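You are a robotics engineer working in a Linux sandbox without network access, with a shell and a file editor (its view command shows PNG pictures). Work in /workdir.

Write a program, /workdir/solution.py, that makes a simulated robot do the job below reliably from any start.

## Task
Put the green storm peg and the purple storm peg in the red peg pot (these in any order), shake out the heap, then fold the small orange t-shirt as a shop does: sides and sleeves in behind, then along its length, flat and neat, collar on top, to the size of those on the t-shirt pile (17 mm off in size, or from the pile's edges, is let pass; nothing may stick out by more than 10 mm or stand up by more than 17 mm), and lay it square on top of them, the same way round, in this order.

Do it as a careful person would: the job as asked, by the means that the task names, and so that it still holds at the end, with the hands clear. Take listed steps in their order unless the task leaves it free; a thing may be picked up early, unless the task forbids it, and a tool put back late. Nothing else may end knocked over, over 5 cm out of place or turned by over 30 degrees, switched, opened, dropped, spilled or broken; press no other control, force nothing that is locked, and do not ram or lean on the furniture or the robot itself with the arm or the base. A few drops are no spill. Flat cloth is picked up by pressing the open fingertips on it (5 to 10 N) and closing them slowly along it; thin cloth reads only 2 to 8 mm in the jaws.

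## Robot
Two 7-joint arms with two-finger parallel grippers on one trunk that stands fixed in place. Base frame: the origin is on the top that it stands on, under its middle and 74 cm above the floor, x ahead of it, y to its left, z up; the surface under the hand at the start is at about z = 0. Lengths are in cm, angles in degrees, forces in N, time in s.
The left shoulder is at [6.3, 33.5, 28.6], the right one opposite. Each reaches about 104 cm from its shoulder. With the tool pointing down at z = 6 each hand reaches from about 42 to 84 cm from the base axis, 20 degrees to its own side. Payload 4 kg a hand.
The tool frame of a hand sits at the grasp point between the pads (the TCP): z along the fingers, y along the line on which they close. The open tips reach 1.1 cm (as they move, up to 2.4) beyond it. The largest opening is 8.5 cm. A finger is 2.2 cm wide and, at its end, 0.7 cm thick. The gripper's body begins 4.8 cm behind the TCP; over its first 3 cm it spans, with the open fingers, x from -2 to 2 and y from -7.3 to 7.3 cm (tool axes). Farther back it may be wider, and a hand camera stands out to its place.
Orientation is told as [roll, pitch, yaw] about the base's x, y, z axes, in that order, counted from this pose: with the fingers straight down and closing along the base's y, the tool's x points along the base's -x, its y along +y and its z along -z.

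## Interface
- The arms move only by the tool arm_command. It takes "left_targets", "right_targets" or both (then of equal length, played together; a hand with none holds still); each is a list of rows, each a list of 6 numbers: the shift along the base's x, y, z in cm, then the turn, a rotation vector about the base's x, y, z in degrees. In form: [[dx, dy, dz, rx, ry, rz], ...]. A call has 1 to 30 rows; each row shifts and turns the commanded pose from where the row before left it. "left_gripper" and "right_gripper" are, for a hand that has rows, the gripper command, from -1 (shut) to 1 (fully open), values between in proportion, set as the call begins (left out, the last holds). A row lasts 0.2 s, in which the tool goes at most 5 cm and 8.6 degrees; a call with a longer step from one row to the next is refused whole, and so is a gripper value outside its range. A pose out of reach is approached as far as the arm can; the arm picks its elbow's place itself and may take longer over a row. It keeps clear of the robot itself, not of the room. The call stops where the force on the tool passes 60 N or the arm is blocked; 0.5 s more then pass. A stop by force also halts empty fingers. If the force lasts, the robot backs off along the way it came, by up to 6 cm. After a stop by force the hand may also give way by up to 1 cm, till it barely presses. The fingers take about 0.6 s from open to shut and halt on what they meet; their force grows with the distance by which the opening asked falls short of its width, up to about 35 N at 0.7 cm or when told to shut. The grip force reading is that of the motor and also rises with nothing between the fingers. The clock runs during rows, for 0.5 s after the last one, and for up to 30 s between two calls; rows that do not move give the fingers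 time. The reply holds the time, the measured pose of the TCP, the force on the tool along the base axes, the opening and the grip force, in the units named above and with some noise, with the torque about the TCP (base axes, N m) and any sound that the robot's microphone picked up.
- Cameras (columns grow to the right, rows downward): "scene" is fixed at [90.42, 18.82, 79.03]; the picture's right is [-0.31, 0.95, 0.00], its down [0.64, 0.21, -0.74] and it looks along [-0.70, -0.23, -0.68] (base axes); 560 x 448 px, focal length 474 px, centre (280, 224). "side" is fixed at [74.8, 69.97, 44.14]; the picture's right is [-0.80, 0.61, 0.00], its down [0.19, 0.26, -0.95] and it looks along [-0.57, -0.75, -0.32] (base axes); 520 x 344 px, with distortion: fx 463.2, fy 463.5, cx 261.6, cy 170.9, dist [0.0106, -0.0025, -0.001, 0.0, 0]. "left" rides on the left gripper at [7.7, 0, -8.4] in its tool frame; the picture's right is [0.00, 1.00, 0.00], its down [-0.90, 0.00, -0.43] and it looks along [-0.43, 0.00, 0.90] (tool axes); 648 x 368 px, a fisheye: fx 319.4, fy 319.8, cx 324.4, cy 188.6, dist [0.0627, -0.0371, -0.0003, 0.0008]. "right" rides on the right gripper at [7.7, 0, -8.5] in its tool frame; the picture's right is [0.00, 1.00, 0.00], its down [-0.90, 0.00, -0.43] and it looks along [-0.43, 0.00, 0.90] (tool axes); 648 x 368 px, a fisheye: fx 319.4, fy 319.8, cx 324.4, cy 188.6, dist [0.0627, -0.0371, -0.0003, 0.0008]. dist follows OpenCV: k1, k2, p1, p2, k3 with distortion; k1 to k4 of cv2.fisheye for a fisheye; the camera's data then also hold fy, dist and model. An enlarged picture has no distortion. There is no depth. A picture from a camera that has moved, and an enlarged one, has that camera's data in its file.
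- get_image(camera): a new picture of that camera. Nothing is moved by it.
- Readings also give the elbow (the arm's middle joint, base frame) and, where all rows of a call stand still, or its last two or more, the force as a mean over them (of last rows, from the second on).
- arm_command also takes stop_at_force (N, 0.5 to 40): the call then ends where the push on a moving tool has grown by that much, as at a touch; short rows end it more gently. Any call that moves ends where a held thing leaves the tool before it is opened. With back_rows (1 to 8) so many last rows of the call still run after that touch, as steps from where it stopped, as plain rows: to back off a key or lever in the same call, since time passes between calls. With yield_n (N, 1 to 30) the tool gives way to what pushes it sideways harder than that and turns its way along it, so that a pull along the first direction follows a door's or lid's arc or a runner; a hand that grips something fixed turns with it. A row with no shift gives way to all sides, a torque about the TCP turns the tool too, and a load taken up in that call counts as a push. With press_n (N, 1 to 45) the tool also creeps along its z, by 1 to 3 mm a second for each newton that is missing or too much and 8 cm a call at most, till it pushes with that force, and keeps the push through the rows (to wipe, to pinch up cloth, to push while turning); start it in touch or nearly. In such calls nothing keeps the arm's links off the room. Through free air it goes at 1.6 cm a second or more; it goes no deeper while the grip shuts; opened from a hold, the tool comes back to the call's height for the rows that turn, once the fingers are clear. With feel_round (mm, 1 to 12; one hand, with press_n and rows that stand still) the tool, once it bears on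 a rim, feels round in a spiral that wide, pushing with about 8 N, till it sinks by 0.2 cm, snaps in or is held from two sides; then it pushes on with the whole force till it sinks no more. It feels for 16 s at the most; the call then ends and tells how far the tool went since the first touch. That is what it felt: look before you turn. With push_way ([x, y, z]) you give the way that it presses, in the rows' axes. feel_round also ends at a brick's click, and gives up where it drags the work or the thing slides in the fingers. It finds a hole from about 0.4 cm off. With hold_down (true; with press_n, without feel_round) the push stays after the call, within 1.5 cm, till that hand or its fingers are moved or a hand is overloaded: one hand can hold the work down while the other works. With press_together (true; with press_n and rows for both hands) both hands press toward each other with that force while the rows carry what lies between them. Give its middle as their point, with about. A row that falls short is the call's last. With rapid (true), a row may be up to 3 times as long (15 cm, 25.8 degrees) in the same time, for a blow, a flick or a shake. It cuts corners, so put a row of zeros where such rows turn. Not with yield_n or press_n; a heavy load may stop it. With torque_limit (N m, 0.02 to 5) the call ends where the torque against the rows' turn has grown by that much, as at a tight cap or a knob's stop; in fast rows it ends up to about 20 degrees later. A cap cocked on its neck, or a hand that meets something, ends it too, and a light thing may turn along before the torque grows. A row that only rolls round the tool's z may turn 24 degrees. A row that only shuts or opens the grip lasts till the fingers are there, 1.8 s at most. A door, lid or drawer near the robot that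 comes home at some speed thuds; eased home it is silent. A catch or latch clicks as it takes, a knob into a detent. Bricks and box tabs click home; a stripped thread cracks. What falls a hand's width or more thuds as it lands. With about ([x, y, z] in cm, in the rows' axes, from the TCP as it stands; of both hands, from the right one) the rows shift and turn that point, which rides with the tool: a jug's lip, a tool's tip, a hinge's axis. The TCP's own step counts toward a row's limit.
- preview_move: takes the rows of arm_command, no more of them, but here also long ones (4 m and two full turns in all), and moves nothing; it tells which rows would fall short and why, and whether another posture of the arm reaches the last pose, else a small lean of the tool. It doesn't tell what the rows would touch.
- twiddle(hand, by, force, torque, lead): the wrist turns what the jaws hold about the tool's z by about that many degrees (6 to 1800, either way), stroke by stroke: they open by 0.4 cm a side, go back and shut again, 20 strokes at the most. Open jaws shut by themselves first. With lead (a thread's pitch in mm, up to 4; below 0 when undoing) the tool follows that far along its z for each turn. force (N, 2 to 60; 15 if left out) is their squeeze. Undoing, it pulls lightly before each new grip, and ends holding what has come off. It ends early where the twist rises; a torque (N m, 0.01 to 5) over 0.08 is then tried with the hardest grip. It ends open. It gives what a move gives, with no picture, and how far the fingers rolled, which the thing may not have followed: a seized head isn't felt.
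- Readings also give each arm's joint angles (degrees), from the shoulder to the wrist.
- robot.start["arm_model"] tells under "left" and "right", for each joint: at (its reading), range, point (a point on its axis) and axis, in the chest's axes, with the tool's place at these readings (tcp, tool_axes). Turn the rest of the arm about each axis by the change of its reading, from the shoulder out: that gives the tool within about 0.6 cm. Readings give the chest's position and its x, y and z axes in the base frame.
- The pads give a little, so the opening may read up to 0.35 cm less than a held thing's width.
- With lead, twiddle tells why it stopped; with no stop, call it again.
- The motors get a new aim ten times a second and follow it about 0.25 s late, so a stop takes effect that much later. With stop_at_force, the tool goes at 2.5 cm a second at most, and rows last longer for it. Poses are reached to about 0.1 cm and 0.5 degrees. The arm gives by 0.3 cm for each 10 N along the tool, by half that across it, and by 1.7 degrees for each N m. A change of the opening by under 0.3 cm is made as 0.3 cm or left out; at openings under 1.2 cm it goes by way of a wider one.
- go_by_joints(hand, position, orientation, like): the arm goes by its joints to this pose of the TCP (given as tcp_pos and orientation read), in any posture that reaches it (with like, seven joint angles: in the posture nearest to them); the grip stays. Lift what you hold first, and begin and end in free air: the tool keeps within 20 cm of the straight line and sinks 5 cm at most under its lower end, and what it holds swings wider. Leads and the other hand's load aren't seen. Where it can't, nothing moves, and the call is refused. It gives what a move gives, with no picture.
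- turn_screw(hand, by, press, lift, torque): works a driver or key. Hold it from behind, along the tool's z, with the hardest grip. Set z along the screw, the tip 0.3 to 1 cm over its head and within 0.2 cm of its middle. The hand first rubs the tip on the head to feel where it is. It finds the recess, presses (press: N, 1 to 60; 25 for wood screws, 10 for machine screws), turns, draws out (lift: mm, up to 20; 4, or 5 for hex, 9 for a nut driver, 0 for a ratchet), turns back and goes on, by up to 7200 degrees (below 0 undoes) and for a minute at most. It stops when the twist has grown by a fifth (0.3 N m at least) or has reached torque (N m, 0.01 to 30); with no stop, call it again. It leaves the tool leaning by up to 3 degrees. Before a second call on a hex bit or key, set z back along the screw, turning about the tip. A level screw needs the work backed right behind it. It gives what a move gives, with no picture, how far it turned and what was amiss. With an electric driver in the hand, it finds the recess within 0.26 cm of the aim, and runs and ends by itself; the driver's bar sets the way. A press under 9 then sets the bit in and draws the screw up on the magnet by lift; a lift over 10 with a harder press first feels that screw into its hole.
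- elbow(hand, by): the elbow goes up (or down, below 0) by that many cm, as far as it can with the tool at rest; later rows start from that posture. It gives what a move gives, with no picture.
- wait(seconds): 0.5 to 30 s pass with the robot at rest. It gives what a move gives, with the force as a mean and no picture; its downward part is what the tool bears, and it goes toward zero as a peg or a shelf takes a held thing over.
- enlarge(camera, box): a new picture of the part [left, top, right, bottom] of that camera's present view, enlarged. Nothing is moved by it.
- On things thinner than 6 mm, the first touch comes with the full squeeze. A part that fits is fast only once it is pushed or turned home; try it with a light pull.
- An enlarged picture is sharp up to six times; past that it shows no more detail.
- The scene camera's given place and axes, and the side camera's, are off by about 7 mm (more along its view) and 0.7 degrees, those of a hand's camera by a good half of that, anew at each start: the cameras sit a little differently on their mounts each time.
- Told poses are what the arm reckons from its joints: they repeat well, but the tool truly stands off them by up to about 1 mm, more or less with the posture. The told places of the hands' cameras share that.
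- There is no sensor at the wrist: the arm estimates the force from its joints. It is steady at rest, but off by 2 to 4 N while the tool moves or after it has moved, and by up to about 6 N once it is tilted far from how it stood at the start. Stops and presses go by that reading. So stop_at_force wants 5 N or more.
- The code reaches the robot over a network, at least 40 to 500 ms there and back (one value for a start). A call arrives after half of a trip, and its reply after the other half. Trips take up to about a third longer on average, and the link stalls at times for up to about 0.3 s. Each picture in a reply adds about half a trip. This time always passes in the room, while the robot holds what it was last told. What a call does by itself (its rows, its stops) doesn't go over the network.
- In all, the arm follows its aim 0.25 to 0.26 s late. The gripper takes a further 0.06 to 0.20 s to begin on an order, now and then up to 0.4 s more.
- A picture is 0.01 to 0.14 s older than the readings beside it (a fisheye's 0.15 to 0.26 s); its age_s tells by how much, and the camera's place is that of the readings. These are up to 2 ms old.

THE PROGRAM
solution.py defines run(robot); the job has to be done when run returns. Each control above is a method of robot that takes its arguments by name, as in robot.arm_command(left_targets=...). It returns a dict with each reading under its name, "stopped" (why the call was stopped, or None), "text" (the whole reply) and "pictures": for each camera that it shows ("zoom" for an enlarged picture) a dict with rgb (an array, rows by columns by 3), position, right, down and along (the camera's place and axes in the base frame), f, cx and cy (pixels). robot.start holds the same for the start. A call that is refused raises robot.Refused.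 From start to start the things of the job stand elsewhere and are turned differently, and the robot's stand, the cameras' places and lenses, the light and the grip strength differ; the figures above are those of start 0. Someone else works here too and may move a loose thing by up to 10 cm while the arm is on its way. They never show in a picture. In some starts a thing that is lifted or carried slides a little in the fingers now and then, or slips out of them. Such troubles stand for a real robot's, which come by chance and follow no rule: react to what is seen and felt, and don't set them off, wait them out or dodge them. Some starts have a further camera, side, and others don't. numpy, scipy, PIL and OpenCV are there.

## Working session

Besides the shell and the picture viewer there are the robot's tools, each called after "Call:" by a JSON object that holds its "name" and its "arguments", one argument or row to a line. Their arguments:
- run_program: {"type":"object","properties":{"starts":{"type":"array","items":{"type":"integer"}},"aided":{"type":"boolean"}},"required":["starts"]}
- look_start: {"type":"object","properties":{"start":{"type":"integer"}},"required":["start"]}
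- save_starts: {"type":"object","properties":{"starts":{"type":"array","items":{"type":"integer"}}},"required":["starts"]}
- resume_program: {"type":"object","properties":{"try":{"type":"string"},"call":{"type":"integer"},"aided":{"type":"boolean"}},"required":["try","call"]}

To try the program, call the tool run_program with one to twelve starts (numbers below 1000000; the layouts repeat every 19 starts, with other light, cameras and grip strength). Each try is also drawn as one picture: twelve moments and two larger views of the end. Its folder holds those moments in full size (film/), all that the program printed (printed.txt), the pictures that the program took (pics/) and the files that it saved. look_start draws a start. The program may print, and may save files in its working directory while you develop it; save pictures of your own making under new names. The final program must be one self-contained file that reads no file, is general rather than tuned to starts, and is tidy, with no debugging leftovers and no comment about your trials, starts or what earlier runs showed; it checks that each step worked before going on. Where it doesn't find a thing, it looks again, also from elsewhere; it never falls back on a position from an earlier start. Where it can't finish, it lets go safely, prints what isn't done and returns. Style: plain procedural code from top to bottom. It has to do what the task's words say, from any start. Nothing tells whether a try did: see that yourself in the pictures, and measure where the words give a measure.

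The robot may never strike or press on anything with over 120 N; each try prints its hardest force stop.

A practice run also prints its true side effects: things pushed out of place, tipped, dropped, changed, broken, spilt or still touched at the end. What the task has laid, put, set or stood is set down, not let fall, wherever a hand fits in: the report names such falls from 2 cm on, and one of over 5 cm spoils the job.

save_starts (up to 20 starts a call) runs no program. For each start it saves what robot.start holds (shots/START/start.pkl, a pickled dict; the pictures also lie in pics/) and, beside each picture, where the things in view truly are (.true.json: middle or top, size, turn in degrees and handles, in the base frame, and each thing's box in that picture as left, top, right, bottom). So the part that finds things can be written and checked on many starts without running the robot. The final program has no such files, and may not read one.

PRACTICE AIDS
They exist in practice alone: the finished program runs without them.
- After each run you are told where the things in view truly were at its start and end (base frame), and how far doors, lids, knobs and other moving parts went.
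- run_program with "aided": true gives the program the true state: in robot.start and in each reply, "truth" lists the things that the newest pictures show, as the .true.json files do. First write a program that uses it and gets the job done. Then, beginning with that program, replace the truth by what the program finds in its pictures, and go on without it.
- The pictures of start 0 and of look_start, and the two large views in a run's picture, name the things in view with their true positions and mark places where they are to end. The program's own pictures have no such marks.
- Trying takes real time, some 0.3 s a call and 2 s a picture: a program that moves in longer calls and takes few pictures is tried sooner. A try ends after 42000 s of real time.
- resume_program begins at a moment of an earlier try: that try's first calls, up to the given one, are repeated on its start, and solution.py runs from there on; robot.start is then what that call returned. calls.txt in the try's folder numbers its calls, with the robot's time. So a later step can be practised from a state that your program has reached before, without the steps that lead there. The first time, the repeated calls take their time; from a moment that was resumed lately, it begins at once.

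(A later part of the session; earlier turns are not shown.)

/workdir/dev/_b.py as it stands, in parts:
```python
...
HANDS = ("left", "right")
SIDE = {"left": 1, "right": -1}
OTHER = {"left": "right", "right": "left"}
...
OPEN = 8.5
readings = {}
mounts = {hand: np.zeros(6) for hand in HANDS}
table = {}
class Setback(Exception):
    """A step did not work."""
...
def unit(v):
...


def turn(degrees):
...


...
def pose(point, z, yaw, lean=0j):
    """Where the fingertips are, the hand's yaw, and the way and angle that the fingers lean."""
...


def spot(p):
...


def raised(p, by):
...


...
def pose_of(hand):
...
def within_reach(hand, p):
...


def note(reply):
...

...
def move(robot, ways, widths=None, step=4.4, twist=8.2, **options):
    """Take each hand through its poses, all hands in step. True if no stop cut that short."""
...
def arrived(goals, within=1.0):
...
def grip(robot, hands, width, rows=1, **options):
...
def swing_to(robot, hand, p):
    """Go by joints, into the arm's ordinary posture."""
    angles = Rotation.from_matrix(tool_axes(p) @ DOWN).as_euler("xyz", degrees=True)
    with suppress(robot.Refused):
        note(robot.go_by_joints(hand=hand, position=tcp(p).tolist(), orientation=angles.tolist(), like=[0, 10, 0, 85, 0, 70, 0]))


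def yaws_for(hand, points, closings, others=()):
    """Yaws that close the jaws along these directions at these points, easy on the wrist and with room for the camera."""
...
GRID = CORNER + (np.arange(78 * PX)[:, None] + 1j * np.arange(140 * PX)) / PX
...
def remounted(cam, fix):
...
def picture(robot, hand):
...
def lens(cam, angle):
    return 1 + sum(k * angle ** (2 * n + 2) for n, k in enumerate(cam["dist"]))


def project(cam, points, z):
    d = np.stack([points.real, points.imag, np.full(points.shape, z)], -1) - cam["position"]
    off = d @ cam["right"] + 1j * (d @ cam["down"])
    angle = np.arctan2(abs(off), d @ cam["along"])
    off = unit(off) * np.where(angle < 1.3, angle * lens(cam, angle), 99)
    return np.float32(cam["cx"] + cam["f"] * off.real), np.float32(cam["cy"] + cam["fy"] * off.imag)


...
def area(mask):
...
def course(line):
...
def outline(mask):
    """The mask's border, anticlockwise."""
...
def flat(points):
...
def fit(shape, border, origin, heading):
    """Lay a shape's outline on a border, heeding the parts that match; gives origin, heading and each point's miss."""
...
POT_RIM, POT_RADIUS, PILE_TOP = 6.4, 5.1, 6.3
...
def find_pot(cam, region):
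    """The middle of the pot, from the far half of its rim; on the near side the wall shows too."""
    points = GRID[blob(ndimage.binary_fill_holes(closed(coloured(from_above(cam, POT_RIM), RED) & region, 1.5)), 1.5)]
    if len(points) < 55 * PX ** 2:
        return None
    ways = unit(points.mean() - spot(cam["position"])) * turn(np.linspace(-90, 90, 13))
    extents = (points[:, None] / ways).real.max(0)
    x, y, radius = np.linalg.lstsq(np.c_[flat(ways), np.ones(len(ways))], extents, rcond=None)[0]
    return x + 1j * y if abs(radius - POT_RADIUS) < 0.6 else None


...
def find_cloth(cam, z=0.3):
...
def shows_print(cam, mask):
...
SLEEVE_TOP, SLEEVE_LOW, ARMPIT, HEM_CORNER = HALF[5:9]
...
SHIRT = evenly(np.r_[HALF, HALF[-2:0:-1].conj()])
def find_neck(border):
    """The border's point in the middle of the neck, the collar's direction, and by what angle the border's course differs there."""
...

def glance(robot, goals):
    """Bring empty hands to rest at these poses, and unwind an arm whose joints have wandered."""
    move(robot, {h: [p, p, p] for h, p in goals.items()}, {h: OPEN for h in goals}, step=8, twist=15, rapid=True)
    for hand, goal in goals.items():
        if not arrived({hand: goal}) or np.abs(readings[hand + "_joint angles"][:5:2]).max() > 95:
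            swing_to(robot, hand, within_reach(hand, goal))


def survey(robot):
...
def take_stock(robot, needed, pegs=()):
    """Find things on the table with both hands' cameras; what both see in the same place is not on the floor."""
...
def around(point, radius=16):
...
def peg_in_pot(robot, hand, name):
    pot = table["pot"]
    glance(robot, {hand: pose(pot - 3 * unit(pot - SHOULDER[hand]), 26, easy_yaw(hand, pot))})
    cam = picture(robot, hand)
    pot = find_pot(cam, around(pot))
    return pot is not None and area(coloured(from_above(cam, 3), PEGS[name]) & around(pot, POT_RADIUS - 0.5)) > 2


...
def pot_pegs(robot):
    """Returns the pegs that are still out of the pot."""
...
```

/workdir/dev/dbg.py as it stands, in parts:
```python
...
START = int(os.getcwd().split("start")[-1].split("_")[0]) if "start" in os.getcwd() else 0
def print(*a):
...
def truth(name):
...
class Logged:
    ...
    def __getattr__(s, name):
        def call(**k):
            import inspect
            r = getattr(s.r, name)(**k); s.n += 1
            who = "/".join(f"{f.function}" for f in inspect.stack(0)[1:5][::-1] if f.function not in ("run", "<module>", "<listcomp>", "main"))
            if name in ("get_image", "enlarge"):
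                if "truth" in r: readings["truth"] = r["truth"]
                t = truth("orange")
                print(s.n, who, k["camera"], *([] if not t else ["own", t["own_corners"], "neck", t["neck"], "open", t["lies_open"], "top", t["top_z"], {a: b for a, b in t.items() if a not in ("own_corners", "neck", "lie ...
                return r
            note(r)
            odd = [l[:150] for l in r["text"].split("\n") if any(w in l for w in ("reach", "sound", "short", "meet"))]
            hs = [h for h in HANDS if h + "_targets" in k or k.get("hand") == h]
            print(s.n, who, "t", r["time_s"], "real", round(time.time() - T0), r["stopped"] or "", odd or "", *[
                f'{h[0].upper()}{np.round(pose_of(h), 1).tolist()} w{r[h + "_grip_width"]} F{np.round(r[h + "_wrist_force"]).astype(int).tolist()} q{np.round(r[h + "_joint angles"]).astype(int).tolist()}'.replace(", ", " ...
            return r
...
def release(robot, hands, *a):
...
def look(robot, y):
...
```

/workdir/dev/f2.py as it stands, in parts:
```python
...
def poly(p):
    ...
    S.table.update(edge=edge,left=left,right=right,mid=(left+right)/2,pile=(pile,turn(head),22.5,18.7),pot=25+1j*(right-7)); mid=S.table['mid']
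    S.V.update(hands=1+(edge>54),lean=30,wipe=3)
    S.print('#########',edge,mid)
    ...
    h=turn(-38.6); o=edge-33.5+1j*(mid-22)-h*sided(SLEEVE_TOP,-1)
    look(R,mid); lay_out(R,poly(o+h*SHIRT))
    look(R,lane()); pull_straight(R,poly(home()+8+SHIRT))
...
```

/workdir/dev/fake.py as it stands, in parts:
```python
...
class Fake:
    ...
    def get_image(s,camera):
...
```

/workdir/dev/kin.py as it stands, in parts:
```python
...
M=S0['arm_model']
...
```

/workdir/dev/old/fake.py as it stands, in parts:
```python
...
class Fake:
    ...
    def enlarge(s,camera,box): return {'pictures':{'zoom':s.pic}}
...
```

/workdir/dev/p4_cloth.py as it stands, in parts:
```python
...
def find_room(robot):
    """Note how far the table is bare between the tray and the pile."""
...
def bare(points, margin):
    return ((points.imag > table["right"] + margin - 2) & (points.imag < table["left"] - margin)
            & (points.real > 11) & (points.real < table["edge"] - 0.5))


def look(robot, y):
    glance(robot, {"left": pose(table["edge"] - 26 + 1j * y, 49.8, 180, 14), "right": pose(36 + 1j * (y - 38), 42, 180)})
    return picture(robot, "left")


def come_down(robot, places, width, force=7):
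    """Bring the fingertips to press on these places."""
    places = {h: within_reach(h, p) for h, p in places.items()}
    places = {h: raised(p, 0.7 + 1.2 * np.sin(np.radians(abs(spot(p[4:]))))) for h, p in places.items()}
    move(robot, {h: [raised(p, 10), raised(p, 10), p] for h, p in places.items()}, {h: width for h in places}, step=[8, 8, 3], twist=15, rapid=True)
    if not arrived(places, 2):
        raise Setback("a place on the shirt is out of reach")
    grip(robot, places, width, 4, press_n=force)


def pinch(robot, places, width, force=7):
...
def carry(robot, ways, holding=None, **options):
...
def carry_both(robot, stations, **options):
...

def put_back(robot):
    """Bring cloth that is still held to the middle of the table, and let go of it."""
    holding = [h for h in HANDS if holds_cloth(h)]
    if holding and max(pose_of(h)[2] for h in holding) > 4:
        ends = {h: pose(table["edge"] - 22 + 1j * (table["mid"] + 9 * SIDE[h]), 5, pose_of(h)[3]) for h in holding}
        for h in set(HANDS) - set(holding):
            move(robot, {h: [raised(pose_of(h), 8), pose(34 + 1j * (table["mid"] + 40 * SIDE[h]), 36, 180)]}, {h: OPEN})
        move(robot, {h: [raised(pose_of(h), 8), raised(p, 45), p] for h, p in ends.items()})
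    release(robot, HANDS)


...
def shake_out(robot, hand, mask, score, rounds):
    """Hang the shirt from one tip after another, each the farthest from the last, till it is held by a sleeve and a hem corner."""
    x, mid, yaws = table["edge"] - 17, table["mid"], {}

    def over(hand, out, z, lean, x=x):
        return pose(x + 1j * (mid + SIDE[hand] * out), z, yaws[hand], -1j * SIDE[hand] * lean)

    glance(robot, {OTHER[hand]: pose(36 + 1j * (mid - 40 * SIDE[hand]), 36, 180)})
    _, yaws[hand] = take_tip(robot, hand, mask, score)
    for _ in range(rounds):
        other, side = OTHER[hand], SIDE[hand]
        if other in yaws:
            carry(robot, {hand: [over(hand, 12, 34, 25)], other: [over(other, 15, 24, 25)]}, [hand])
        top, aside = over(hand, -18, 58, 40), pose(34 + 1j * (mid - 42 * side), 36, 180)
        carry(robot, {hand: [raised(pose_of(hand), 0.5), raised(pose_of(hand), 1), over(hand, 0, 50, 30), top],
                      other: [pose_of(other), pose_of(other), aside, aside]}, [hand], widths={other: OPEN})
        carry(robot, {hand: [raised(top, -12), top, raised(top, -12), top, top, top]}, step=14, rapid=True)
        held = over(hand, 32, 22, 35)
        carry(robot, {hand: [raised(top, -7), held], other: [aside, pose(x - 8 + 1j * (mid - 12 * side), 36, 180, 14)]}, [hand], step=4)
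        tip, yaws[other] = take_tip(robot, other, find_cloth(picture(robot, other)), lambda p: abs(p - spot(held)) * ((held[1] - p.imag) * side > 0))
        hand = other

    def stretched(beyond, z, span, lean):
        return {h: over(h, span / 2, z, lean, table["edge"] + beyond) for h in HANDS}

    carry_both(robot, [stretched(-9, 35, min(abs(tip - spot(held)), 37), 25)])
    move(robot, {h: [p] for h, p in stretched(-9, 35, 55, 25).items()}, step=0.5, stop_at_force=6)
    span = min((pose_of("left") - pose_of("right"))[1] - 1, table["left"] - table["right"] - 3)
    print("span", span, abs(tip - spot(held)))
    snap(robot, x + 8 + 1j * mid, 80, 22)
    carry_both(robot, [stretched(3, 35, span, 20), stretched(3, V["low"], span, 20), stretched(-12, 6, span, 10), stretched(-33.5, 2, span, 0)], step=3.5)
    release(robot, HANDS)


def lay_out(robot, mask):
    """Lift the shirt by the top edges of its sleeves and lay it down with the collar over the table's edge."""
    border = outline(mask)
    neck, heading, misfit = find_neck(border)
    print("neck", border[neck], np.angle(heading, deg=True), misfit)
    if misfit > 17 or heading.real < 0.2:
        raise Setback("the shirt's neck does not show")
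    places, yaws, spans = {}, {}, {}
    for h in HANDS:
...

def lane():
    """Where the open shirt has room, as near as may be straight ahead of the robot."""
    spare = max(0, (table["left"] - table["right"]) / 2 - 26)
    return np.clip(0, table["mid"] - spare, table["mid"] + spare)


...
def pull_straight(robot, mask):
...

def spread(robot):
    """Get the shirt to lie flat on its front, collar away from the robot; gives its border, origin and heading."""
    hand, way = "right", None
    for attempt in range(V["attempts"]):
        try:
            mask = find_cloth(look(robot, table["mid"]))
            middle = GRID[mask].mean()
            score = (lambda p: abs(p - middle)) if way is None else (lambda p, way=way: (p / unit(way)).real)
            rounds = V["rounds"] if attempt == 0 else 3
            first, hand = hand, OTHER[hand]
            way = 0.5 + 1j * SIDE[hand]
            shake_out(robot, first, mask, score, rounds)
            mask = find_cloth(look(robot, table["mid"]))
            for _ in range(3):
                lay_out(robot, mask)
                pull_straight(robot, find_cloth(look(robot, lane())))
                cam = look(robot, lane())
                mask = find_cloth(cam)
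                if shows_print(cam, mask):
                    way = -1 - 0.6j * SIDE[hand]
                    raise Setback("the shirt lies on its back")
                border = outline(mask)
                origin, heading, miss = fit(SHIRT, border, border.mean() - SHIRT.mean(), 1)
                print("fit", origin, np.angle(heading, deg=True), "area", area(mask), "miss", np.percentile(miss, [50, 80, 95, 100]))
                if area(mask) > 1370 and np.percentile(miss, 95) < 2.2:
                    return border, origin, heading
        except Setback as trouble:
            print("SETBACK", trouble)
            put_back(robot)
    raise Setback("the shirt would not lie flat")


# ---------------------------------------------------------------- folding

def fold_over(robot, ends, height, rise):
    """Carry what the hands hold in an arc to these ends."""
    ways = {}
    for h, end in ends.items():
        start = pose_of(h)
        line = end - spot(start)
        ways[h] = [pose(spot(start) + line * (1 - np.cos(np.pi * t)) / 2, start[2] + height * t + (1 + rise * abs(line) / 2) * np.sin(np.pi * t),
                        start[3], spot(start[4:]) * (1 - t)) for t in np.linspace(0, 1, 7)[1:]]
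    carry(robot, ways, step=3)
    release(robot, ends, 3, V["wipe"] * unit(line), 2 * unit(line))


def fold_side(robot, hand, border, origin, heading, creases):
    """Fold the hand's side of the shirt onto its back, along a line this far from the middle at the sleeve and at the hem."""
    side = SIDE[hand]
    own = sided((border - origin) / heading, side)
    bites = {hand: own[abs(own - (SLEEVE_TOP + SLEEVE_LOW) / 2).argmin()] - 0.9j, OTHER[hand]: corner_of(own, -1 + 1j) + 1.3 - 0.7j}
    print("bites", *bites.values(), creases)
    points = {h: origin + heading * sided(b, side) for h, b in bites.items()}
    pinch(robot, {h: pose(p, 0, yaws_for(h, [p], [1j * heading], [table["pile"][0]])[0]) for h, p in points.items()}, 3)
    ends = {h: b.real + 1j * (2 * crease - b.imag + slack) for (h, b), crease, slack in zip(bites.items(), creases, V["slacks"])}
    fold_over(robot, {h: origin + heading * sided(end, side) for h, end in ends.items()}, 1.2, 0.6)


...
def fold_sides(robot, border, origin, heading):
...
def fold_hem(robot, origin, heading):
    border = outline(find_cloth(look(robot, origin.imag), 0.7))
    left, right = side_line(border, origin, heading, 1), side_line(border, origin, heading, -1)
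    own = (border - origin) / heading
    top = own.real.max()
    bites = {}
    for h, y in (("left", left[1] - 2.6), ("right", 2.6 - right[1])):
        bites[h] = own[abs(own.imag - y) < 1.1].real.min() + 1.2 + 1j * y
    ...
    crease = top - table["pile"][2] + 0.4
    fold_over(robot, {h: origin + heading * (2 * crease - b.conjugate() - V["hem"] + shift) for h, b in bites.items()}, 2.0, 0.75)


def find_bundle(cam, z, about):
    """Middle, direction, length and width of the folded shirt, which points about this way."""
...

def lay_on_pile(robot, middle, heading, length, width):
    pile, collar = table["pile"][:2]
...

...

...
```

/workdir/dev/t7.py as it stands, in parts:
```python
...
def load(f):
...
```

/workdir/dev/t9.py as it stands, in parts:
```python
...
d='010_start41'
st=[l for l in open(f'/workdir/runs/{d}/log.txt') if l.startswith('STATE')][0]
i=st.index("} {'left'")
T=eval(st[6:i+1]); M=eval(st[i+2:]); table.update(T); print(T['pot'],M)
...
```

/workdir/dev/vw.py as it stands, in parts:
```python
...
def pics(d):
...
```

View /workdir/v/a.png

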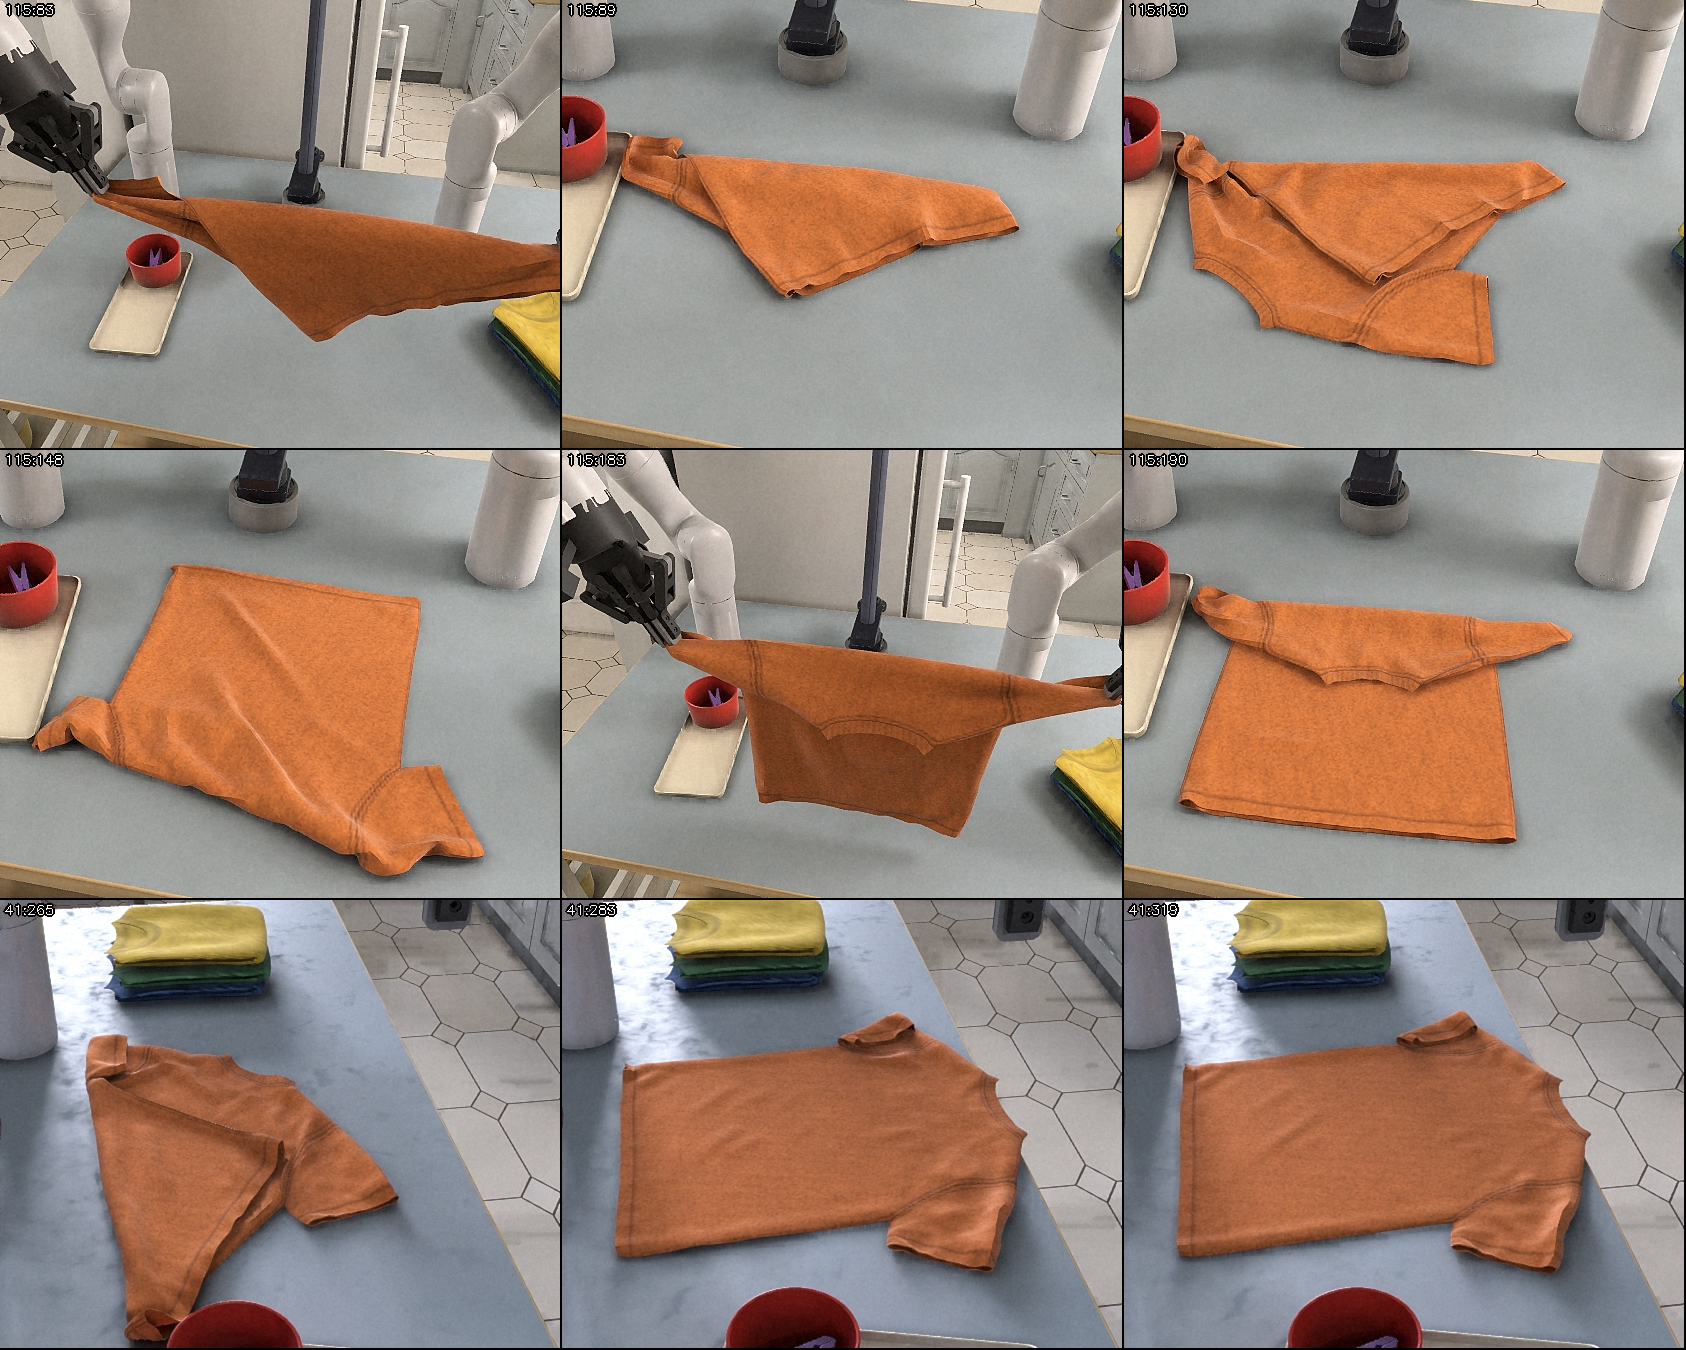

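```bash
cd /workdir/dev; mkdir -p old/r010; cp p?_*.py r_all.py dbg.py old/r010/; python3 - <<'E'
import re
def sub(f,a,b):
    s=open(f).read(); assert s.count(a)==1,(f,a,s.count(a)); open(f,'w').write(s.replace(a,b))
# ---- seeing
sub('p2_see.py','''    return 1 + sum(k * angle ** (2 * n + 2) for n, k in enumerate(cam["dist"]))''','''    if "dist" not in cam:
        return np.tan(angle) / (angle + 1e-9)
    return 1 + sum(k * angle ** (2 * n + 2) for n, k in enumerate(cam["dist"]))''')
sub('p2_see.py','''np.float32(cam["cy"] + cam["fy"] * off.imag)''','''np.float32(cam["cy"] + cam.get("fy", cam["f"]) * off.imag)''')
sub('p2_see.py','''np.linspace(-90, 90, 13))
    extents = (points[:, None] / ways).real.max(0)
    x, y, radius = np.linalg.lstsq(np.c_[flat(ways), np.ones(len(ways))], extents, rcond=None)[0]
    return x + 1j * y if abs(radius - POT_RADIUS) < 0.6 else None''','''np.linspace(-100, 100, 25))
    extents = (points[:, None] / ways).real.max(0) - POT_RADIUS
    best = optimize.least_squares(lambda middle: flat(ways) @ middle - extents, flat(points).mean(0), loss="cauchy", f_scale=0.15)
    return spot(best.x) if np.median(abs(best.fun)) < 0.3 else None''')
# ---- pegs
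sub('p3_pegs.py','''def glance(robot, goals):
    """Bring empty hands to rest at these poses, and unwind an arm whose joints have wandered."""
    move(robot, {h: [p, p, p] for h, p in goals.items()}, {h: OPEN for h in goals}, step=8, twist=15, rapid=True)
    for hand, goal in goals.items():
        if not arrived({hand: goal}) or np.abs(readings[hand + "_joint angles"][:5:2]).max() > 95:
            swing_to(robot, hand, within_reach(hand, goal))''','''def glance(robot, goals, width=OPEN):
    """Bring empty hands to rest at these poses, and unwind an arm whose joints have wandered."""
    goals = {h: within_reach(h, p) for h, p in goals.items()}
    move(robot, {h: [p, p, p] for h, p in goals.items()}, {h: width for h in goals}, step=8, twist=15, rapid=True)
    for hand, goal in goals.items():
        if not arrived({hand: goal}) or np.abs(readings[hand + "_joint angles"][:5:2]).max() > 100:
            swing_to(robot, hand, goal)''')
sub('p3_pegs.py','''    pot = find_pot(cam, around(pot))
    return pot is not None and area(''','''    pot = find_pot(cam, around(pot)) or pot
    return area(''')
# ---- cloth
f='p4_cloth.py'
sub(f,'''            & (points.real > 11) & (points.real < table["edge"] - 0.5))''','''            & (points.real > 11) & (points.real < table["edge"] - 0.5) & (abs(points - table["pot"]) > POT_RADIUS + margin + 1.5))''')
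sub(f,'''    glance(robot, {"left": pose(table["edge"] - 26 + 1j * y, 49.8, 180, 14), "right": pose(36 + 1j * (y - 38), 42, 180)})
    return picture(robot, "left")''','''    glance(robot, {"right": pose(table["edge"] - 26 + 1j * y, 48, 180, 14), "left": pose(46 + 1j * (y + 38), 42, 180)})
    return picture(robot, "right")''')
sub(f,'''    move(robot, {h: [raised(p, 10), raised(p, 10), p] for h, p in places.items()}, {h: width for h in places}, step=[8, 8, 3], twist=15, rapid=True)
''','''    glance(robot, {h: raised(p, 13) for h, p in places.items()}, width)
    move(robot, {h: [raised(p, 4), p] for h, p in places.items()}, step=[4.5, 2])
''')
sub(f,'''            move(robot, {h: [raised(pose_of(h), 8), pose(34 + 1j * (table["mid"] + 40 * SIDE[h]), 36, 180)]}, {h: OPEN})
        move(robot, {h: [raised(pose_of(h), 8), raised(p, 45), p] for h, p in ends.items()})
    release(robot, HANDS)''','''            move(robot, {h: [clear(h), aside(h)]}, {h: OPEN})
        move(robot, {h: [clear(h), raised(p, 45), p] for h, p in ends.items()})
    low = [h for h in HANDS if pose_of(h)[2] < 12]
    if low:
        release(robot, low)''')
sub(f,'''def put_back(robot):''','''def clear(hand):
    return raised(pose_of(hand), max(0, 20 - pose_of(hand)[2]))


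def aside(hand):
    return pose(46 + 1j * (table["mid"] + 42 * SIDE[hand]), 36, 180)


def put_back(robot):''')
sub(f,'''    glance(robot, {OTHER[hand]: pose(36 + 1j * (mid - 40 * SIDE[hand]), 36, 180)})''','''    glance(robot, {OTHER[hand]: aside(OTHER[hand])})''')
sub(f,'''        top, aside = over(hand, -18, 58, 40), pose(34 + 1j * (mid - 42 * side), 36, 180)''','''        top = over(hand, -18, 58, 40)''')
sub(f,'''pose_of(other), aside, aside]}''','''pose_of(other), aside(other), aside(other)]}''')
sub(f,'''other: [aside, pose(x - 8 + 1j * (mid - 12 * side), 36, 180, 14)]}''','''other: [aside(other), pose(x + 2 + 1j * (mid - 12 * side), 38, 180, 6)]}''')
sub(f,'''    def stretched(beyond, z, span, lean):
        return {h: over(h, span / 2, z, lean, table["edge"] + beyond) for h in HANDS}''','''    def stretched(beyond, z, span, lean):
        return {h: over(h, span / 2 + 1.5 * SIDE[h], z, lean, table["edge"] + beyond) for h in HANDS}''')
sub(f,'''    span = min((pose_of("left") - pose_of("right"))[1] - 1, table["left"] - table["right"] - 3)
''','''    span = (pose_of("left") - pose_of("right"))[1] - 1
    narrow = min(span, table["left"] - table["right"] - 8)
''')
sub(f,'''stretched(3, V["low"], span, 20), stretched(-12, 6, span, 10), stretched(-33.5, 2, span, 0)]''','''stretched(3, 14, span, 20), stretched(-12, 7, narrow, 5), stretched(-33.5, 2, narrow, -8)]''')
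s=open(f).read()
a=s.index('def lay_out('); b=s.index('def lane(')
s=s[:a]+'''def lay_out(robot, mask, before):
    """Lift the shirt by its top edge and lay it down with the collar over the table's edge; gives the hands that took a sleeve."""
    border = outline(mask)
    neck, heading, misfit = find_neck(border)
    print("neck", border[neck], np.angle(heading, deg=True), misfit)
    if misfit > 17 or heading.real < 0.2:
        raise Setback("the shirt's neck does not show")
    places, yaws, bites = {}, {}, {}
    for h in HANDS:
        steps = (neck + SIDE[h] * np.arange(66)) % len(border)
        edge, inwards = border[steps], 1j * course(border)[steps]
        slope = np.angle(-inwards / heading, deg=True) * SIDE[h]
        tip = 36 + np.append(slope[36:] > 85, True).argmax()
        whole = tip > 52 and abs(slope[30:50] - 32).max() < 25  # a sleeve that is folded or twisted has to hang free
        k = 44 if whole or (tip > 48 and h not in before) else 30
        if V["shoulders"] and len(before) == 2 and not table.get("again"):
            k = 32
        free = np.flatnonzero(bare(edge + 1.5 * inwards, 3)[:k + 1])
        if not free.size or free[-1] < 20:
            raise Setback("the shirt lies too near to other things")
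        k = free[-1]
        way = unit(inwards[k - 3:k + 3].sum())
        pair = yaws_for(h, [edge[k], 40 + 1j * (table["mid"] + 20 * SIDE[h])], [way, -turn(25 * SIDE[h])], [table["pile"][0]])
        places[h], yaws[h], bites[h] = pose(edge[k] + 1.3 * way, 0, pair[0]), pair[1], SHIRT[k]
        print(h, "tip", tip, "dev", abs(slope[30:50] - 32).max(), "k", k, edge[k], np.angle(way, deg=True), pair)
    table["again"] = True
    pinch(robot, places, 4)
    y, end = lane(), table["edge"] + 0.5

    def hung(x, z, lean, lying=0):
        ahead = {h: b.real + 8.2 for h, b in bites.items()}
        return {h: pose(x + lying * ahead[h] + 1j * (y + SIDE[h] * (b.imag - 1.5)), z + (1 - lying) * ahead[h], yaws[h], -1j * SIDE[h] * lean)
                for h, b in bites.items()}

    carry(robot, {h: [raised(pose_of(h), 10), hung(34, 44, 20)[h]] for h in HANDS})
    carry_both(robot, [hung(24, 42, 20), hung(34, 46, 20), hung(24, 42, 20), hung(24, 42, 20)], step=11, rapid=True)
    carry_both(robot, [hung(end - 35, 40, 15), hung(end - 35, 37, 15), hung(end - 3, 4.5, 0, 1), hung(end, 1.5, 0, 1)], step=3.5)
    release(robot, HANDS)
    return [h for h in HANDS if bites[h].imag > 17]


'''+s[b:]
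a=s.index('def spread('); b=s.index('# ---------------------------------------------------------------- folding')
s=s[:a]+'''def spread(robot):
    """Get the shirt to lie flat on its front, collar away from the robot; gives its border, origin and heading."""
    hand, way = "right", None
    for attempt in range(V["attempts"]):
        try:
            mask = find_cloth(look(robot, table["mid"]))
            middle = GRID[mask].mean()
            score = (lambda p: abs(p - middle)) if way is None else (lambda p, way=way: (p / unit(way)).real)
            first, hand = hand, OTHER[hand]
            way = (0.5 + 1j * SIDE[hand], 1 + 0.2j * SIDE[hand], -1 + 0.6j * SIDE[hand])[attempt % 3]
            shake_out(robot, first, mask, score, 3)
            mask = find_cloth(look(robot, table["mid"]))
            sleeves = HANDS
            table["again"] = False
            for _ in range(4):
                sleeves = lay_out(robot, mask, sleeves)
                pull_straight(robot, find_cloth(look(robot, lane())))
                cam = look(robot, lane())
                mask = find_cloth(cam)
                if shows_print(cam, mask):
                    way = -1 - 0.6j * SIDE[hand]
                    raise Setback("the shirt lies on its back")
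                border = outline(mask)
                origin, heading, miss = fit(SHIRT, border, border.mean() - SHIRT.mean(), 1)
                print("fit", origin, np.angle(heading, deg=True), "area", area(mask), "miss", np.percentile(miss, [50, 80, 95, 100]))
                if area(mask) > 1400 and np.percentile(miss, 95) < 1.8:
                    return border, origin, heading
        except Setback as trouble:
            print("SETBACK", trouble)
            put_back(robot)
    raise Setback("the shirt would not lie flat")


'''+s[b:]
open(f,'w').write(s)
sub(f,'''def fold_over(robot, ends, height, rise):''','''def fold_over(robot, ends, height, rise, wipe):''')
sub(f,'''V["wipe"] * unit(line)''','''wipe * unit(line)''')
sub(f,'''(SLEEVE_TOP + SLEEVE_LOW) / 2).argmin()]''','''(0.65 * SLEEVE_TOP + 0.35 * SLEEVE_LOW)).argmin()]''')
sub(f,'''    ends = {h: b.real + 1j * (2 * crease - b.imag + slack) for (h, b), crease, slack in zip(bites.items(), creases, V["slacks"])}''','''    ends = {h: b.conjugate() + 2j * crease + slack for (h, b), crease, slack in zip(bites.items(), creases, V["slacks"])}''')
sub(f,'''ends.items()}, 1.2, 0.6)''','''ends.items()}, 1.2, 0.6, V["wipe"])''')
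sub(f,'''bites.items()}, 2.0, 0.75)''','''bites.items()}, 2.0, 0.75, 2)''')
s=open(f).read()
a=s.index('def lay_on_pile(')
s=s[:a]+'''def lay_on_pile(robot, middle, heading, length):
    """Take the bundle up by its fold, and lay it over on to its other face."""
    pile, collar, pile_length = table["pile"][:3]

    def held(point, z, way, lean=0):
        return pose(point, z, 90 + np.angle(way, deg=True), -lean * way)

    pinch(robot, {"left": held(middle + heading * (V["deep"] - length / 2), 1.0, heading)}, V["bite"], 10)
    end = pile - collar * (pile_length / 2 - 4.0)
    lean = V["lean"]
    carry(robot, {"left": [held(middle - 5 * heading, 13, heading), held(middle + 4 * heading, 24, heading), held(middle + 4 * heading, PILE_TOP + 26, heading),
                           held(end + 20 * collar, PILE_TOP + 26, -collar), held(end + 20 * collar, PILE_TOP + 21, -collar)]}, step=3)
    carry(robot, {"left": [held(end + 12 * collar, PILE_TOP + 15, -collar, lean / 2), held(end + 3 * collar, PILE_TOP + 5, -collar, lean),
                           held(end, PILE_TOP + 1.5, -collar, lean)]}, step=2)
    release(robot, ["left"], V["bite"], -V["pull"] * collar, -2.0 * collar)


def close_ups(robot, hand, point, z, yaw):
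    """Two enlarged pictures of a place, from either side of the upright through it."""
    cams = []
    for shift in (-7j, 7j):
        glance(robot, {hand: pose(point + (4.5 + shift) * turn(yaw), z + 33, yaw, -14 * turn(yaw))})
        cams.append(remounted(robot.enlarge(camera=hand, box=[154, 0, 494, 240])["pictures"]["zoom"], mounts[hand]))
    return cams
'''
open(f,'w').write(s)
sub('dbg.py','''print(s.n, who, k["camera"], *(''','''p = truth("red peg pot"); q = truth("yellow")
                print(s.n, who, k["camera"], *([] if not p else ["pot", p["centre"][:2], p.get("tilt")]), *([] if not q else ["pile", q["centre"], q.get("yaw")]), *(''')
open('r_all.py','w').write('''

BASE = dict(attempts=5, shoulders=0, slacks=(2.3j - 0.7, 1.8j), wipe=2.5, hem=3.5, deep=1.5, bite=6, lean=45, pull=0, press=0)
V = dict(BASE, **[dict(press=1),
                  dict(shoulders=1, pull=2, press=2),
                  dict(bite=4.5, deep=1, lean=60, press=3)][START // 19 % 3])


def finish(robot, border, origin, heading):
    origin, heading = fold_sides(robot, border, origin, heading)
    fold_hem(robot, origin, heading)
    take_stock(robot, ("pile",))
    bundle = find_bundle(look(robot, origin.imag), 1.2, heading)
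    print("folded", bundle[0], np.angle(bundle[1], deg=True), *bundle[2:], "pile", table["pile"][0], np.angle(table["pile"][1], deg=True), *table["pile"][2:])
    close_ups(robot, "right", bundle[0], 2, 180)
    close_ups(robot, "left", table["pile"][0], 6, 290)
    glance(robot, {"right": aside("right"), "left": pose(40 + 25j, 30, 180)})
    lay_on_pile(robot, *bundle[:3])
    inspect(robot)
    pile, collar = table["pile"][:2]
    yaw = np.angle(-collar, deg=True) + 180
    if V["press"] == 1:
        for across in (-5j, 5j, 0):
            p = pose(pile - collar * (8.5 + across), PILE_TOP + 1.5, yaw)
            glance(robot, {"left": raised(p, 10)}, 5)
            move(robot, {"left": [p]}, step=2)
            grip(robot, ["left"], 5, 5, press_n=10)
            move(robot, {"left": [raised(p, 10)]}, step=2)
    else:
        a, b = (-9, 4) if V["press"] == 2 else (-2, -13)
        for across in (-4j, 4j):
            p = [pose(pile + collar * (x + across), PILE_TOP + 2.2, yaw) for x in (a, b)]
            glance(robot, {"left": raised(p[0], 10)}, 5)
            move(robot, {"left": [p[0], p[1], raised(p[1], 10)]}, step=2)
    inspect(robot)


def inspect(robot):
    pile, collar = table["pile"][:2]
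    close_ups(robot, "left", pile, 8, 290)
    glance(robot, {"right": pose(pile - 30j, 12, 270, 62j)})
    picture(robot, "right")


def run(robot):
    robot = Logged(robot)
    note(robot.start)
    print(V)
    survey(robot)
    print("left out", pot_pegs(robot))
    find_room(robot)
    print("STATE", repr(table), repr({h: m.round(3).tolist() for h, m in mounts.items()}))
    try:
        finish(robot, *spread(robot))
    except Setback as trouble:
        print("SETBACK", trouble)
        put_back(robot)
''')
E
cat fake.py; cat p1_arms.py p2_see.py p3_pegs.py > _b.py
cat > t11.py <<'E'
from vw import *
res=[]
for d in sorted(os.path.basename(p) for p in glob.glob('/workdir/runs/010*')):
    st=[l for l in open(f'/workdir/runs/{d}/log.txt') if l.startswith('STATE')][0]
    i=st.index("} {'left'"); T=eval(st[6:i+1]); M=eval(st[i+2:]); table.update(T)
    out=[]
    for n,l,f in pics(d):
        if re.search('pot_pegs/(peg_in_pot|put_peg|take_stock)',l) and 'zoom' not in f:
            h=l.split()[2]; cam=remounted(load(f),np.array(M[h]))
            if cam['position'][2]<15: continue
            p=find_pot(cam,around(T['pot'])); out.append('-' if p is None else f'{abs(p-T["pot"]):.1f}')
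    print(d,' '.join(out))
E
python3 t11.py
```

```text
"""kinematic stand-in for the robot: catches programming errors and unreachable poses before a slow run"""
from kin import *
from util import load
import json, glob, sys, os
class Fake:
    class Refused(Exception): pass
    def __init__(s,i,pics):
        s.start=pickle.load(open(f'/workdir/shots/{i}/start.pkl','rb')); s.t=0; s.pics=pics
        s.q={h:np.array(s.start[h+'_joint angles']) for h in HANDS}; s.w={h:8.5 for h in HANDS}
    def reply(s,text=''):
        r={'stopped':None,'text':text,'time_s':round(s.t,1),'pictures':{}}
        for h in HANDS:
            p,R=fk(h,s.q[h])
            r[h+'_tcp_pos']=list(p); r[h+'_orientation']=list(Rotation.from_matrix(R@DOWN).as_euler('xyz',degrees=True))
            r[h+'_wrist_force']=[0,0,0]; r[h+'_grip_width']=round(s.w[h],1); r[h+'_joint angles']=list(s.q[h]); r[h+'_grasp_force']=0
        return r
    def go_by_joints(s,hand,position,orientation,like):
        json.dumps([position,orientation,like])
        s.q[hand],e=ik(hand,np.array(position),Rotation.from_euler('xyz',orientation,degrees=True).as_matrix()@DOWN,like); s.t+=6
        return s.reply()
    def arm_command(s,**k):
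        json.dumps(k); text=''; n=0
        for h in HANDS:
            rows=k.get(h+'_targets')
            if rows is None:
                assert h+'_gripper' not in k
                continue
            assert 1<=len(rows)<=30 and n in (0,len(rows)); n=len(rows)
            if h+'_gripper' in k: s.w[h]=max(.3,(k[h+'_gripper']+1)*4.25)
            p,R=fk(h,s.q[h]); m=3 if k.get('rapid') else 1; worst=0; t=''
            for r in rows:
                assert np.linalg.norm(r[:3])<=5*m and np.linalg.norm(r[3:])<=8.6*m, r
                p=p+r[:3]; R=Rotation.from_rotvec(r[3:],degrees=True).as_matrix()@R
                s.q[h],e=ik(h,p,R,s.q[h]); 
                if e>max(.3,worst): worst=e; t=f'{h} short {e:.1f} at {np.round(p)} q {np.round(s.q[h])}\n'
            text+=t
        s.t+=n*.2+.7
        return s.reply(text)
    def get_image(s,camera):
        s.t+=.6
        return {'stopped':None,'text':'','pictures':{camera:s.pics(camera)}}
    def wait(s,seconds): s.t+=seconds; return s.reply()
010_start103 0.4 0.3 0.8 0.2 0.3 0.2 0.6 0.2
010_start112 0.5 0.3 0.6 0.4 0.6 0.2 0.6 0.4
010_start115 0.3 0.1 0.1 0.1 0.2 0.1 0.3 0.2
010_start123 0.3 0.1 0.2 0.2 0.2 0.1 0.1 0.2
010_start21 0.4 0.4 0.4 0.4 0.4 0.3 0.2 0.1 0.1 0.3
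010_start30 0.4 0.1 0.6 0.2 0.4 0.1 0.6 0.3
010_start41 0.2 0.1 0.4 0.5 0.2 0.2 0.4 0.5 0.2 0.2 0.3 0.2 0.3 0.0 0.3 0.1 0.5 0.2 0.1 0.3 0.2 0.3 0.0 0.3 0.2 0.4 0.3 0.1 0.3 0.2 0.3 0.1 0.3 0.2 0.4 0.2 0.1 0.3 0.1 0.3 0.1 0.2 0.1 0.4 0.3 0.2 0.3 0.1 0.3 0.1 0.3 0.1 0.4
010_start50 1.0 0.3 1.2 0.4 1.0 0.4 0.6 0.2
010_start62 2.0 2.1 0.5 0.1 0.4 0.2 0.6 0.1 0.4 0.2
010_start71 0.1 0.1 0.4 0.1 0.1 0.0 0.1 0.1
010_start83 0.6 0.0 0.2 0.1 0.7 0.2 0.1 0.1
010_start92 0.1 0.3 0.4 0.2 0.4 0.1 0.5 0.1
```

```bash
cd /workdir/dev; python3 - <<'E'
s=open('f2.py').read()
s=s.replace("S.V.update(hands=1+(edge>54),lean=30,wipe=3)","S.V.update(press=1+(edge>54),lean=60); r.enlarge=lambda camera,box:{'pictures':{'zoom':r.get_image(camera)['pictures'][camera]}}")
s=s.replace("lay_out(R,poly(o+h*SHIRT))","lay_out(R,poly(o+h*SHIRT),HANDS)")
open('f2.py','w').write(s)
E
./mk.sh p1_arms.py p2_see.py p3_pegs.py p4_cloth.py dbg.py r_all.py; timeout 550 python3 f2.py; grep -E '####|short|time|swing' log.txt | cut -c1-260; grep -c . log.txt
```

```text
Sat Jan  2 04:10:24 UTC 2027
######### 52.5 13.2
1 swing_to t 6 real 0   L[40,35,38,150,-0,-0.0] w8.5 F[0,0,0] q[-5,4,-2,85,0,91,33]
2 swing_to t 12 real 0   R[40,-25,38,210,-0,0.0] w8.5 F[0,0,0] q[6,5,-8,84,1,91,16]
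51 look/look/glance/swing_to t 124.1 real 1   L[46,51.2,42,180,0,0.0] w8.5 F[0,0,0] q[-19,18,10,59,-3,102,27]
61 pinch/come_down/glance/swing_to t 145.2 real 1   R[40.7,-8.7,13.7,180,0,0.0] w3.0 F[0,0,0] q[27,26,-11,103,6,51,-41]
time 273.3
######### 58 2.3
1 swing_to t 6 real 2   L[40,35,38,150,-0,-0.0] w8.5 F[0,0,0] q[-5,4,-2,85,0,91,33]
2 swing_to t 12 real 2   R[40,-25,38,210,-0,0.0] w8.5 F[0,0,0] q[6,5,-8,84,1,91,16]
60 pinch/come_down/glance/swing_to t 137.4 real 3   R[43.7,-19.6,13.7,180,0,0.0] w3.0 F[0,0,0] q[14,23,-7,108,3,49,-23]
77 pinch/come_down/glance/swing_to t 175.2 real 3   L[15.5,9.1,14,249.8,-0,-0.0] w4.0 F[0,0,0] q[38,8,-33,130,7,43,-145]
time 251.8
######### 55 9.0
1 swing_to t 6 real 3   L[40,35,38,150,-0,-0.0] w8.5 F[0,0,0] q[-5,4,-2,85,0,91,33]
2 swing_to t 12 real 3   R[40,-25,38,210,-0,0.0] w8.5 F[0,0,0] q[6,5,-8,84,1,91,16]
51 look/look/glance/swing_to t 122.9 real 4   L[46,46,42,180,0,0.0] w8.5 F[0,0,0] q[-14,15,7,63,-2,101,20]
time 259.3
######### 53 1.5
1 swing_to t 6 real 5   L[40,35,38,150,-0,-0.0] w8.5 F[0,0,0] q[-5,4,-2,85,0,91,33]
2 swing_to t 12 real 5   R[40,-25,38,210,-0,0.0] w8.5 F[0,0,0] q[6,5,-8,84,1,91,16]
51 look/look/glance/swing_to t 122.1 real 5   L[46,38,42,180,0,-0.0] w8.5 F[0,0,0] q[-5,13,3,67,-1,100,8]
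time 253.5
549
```

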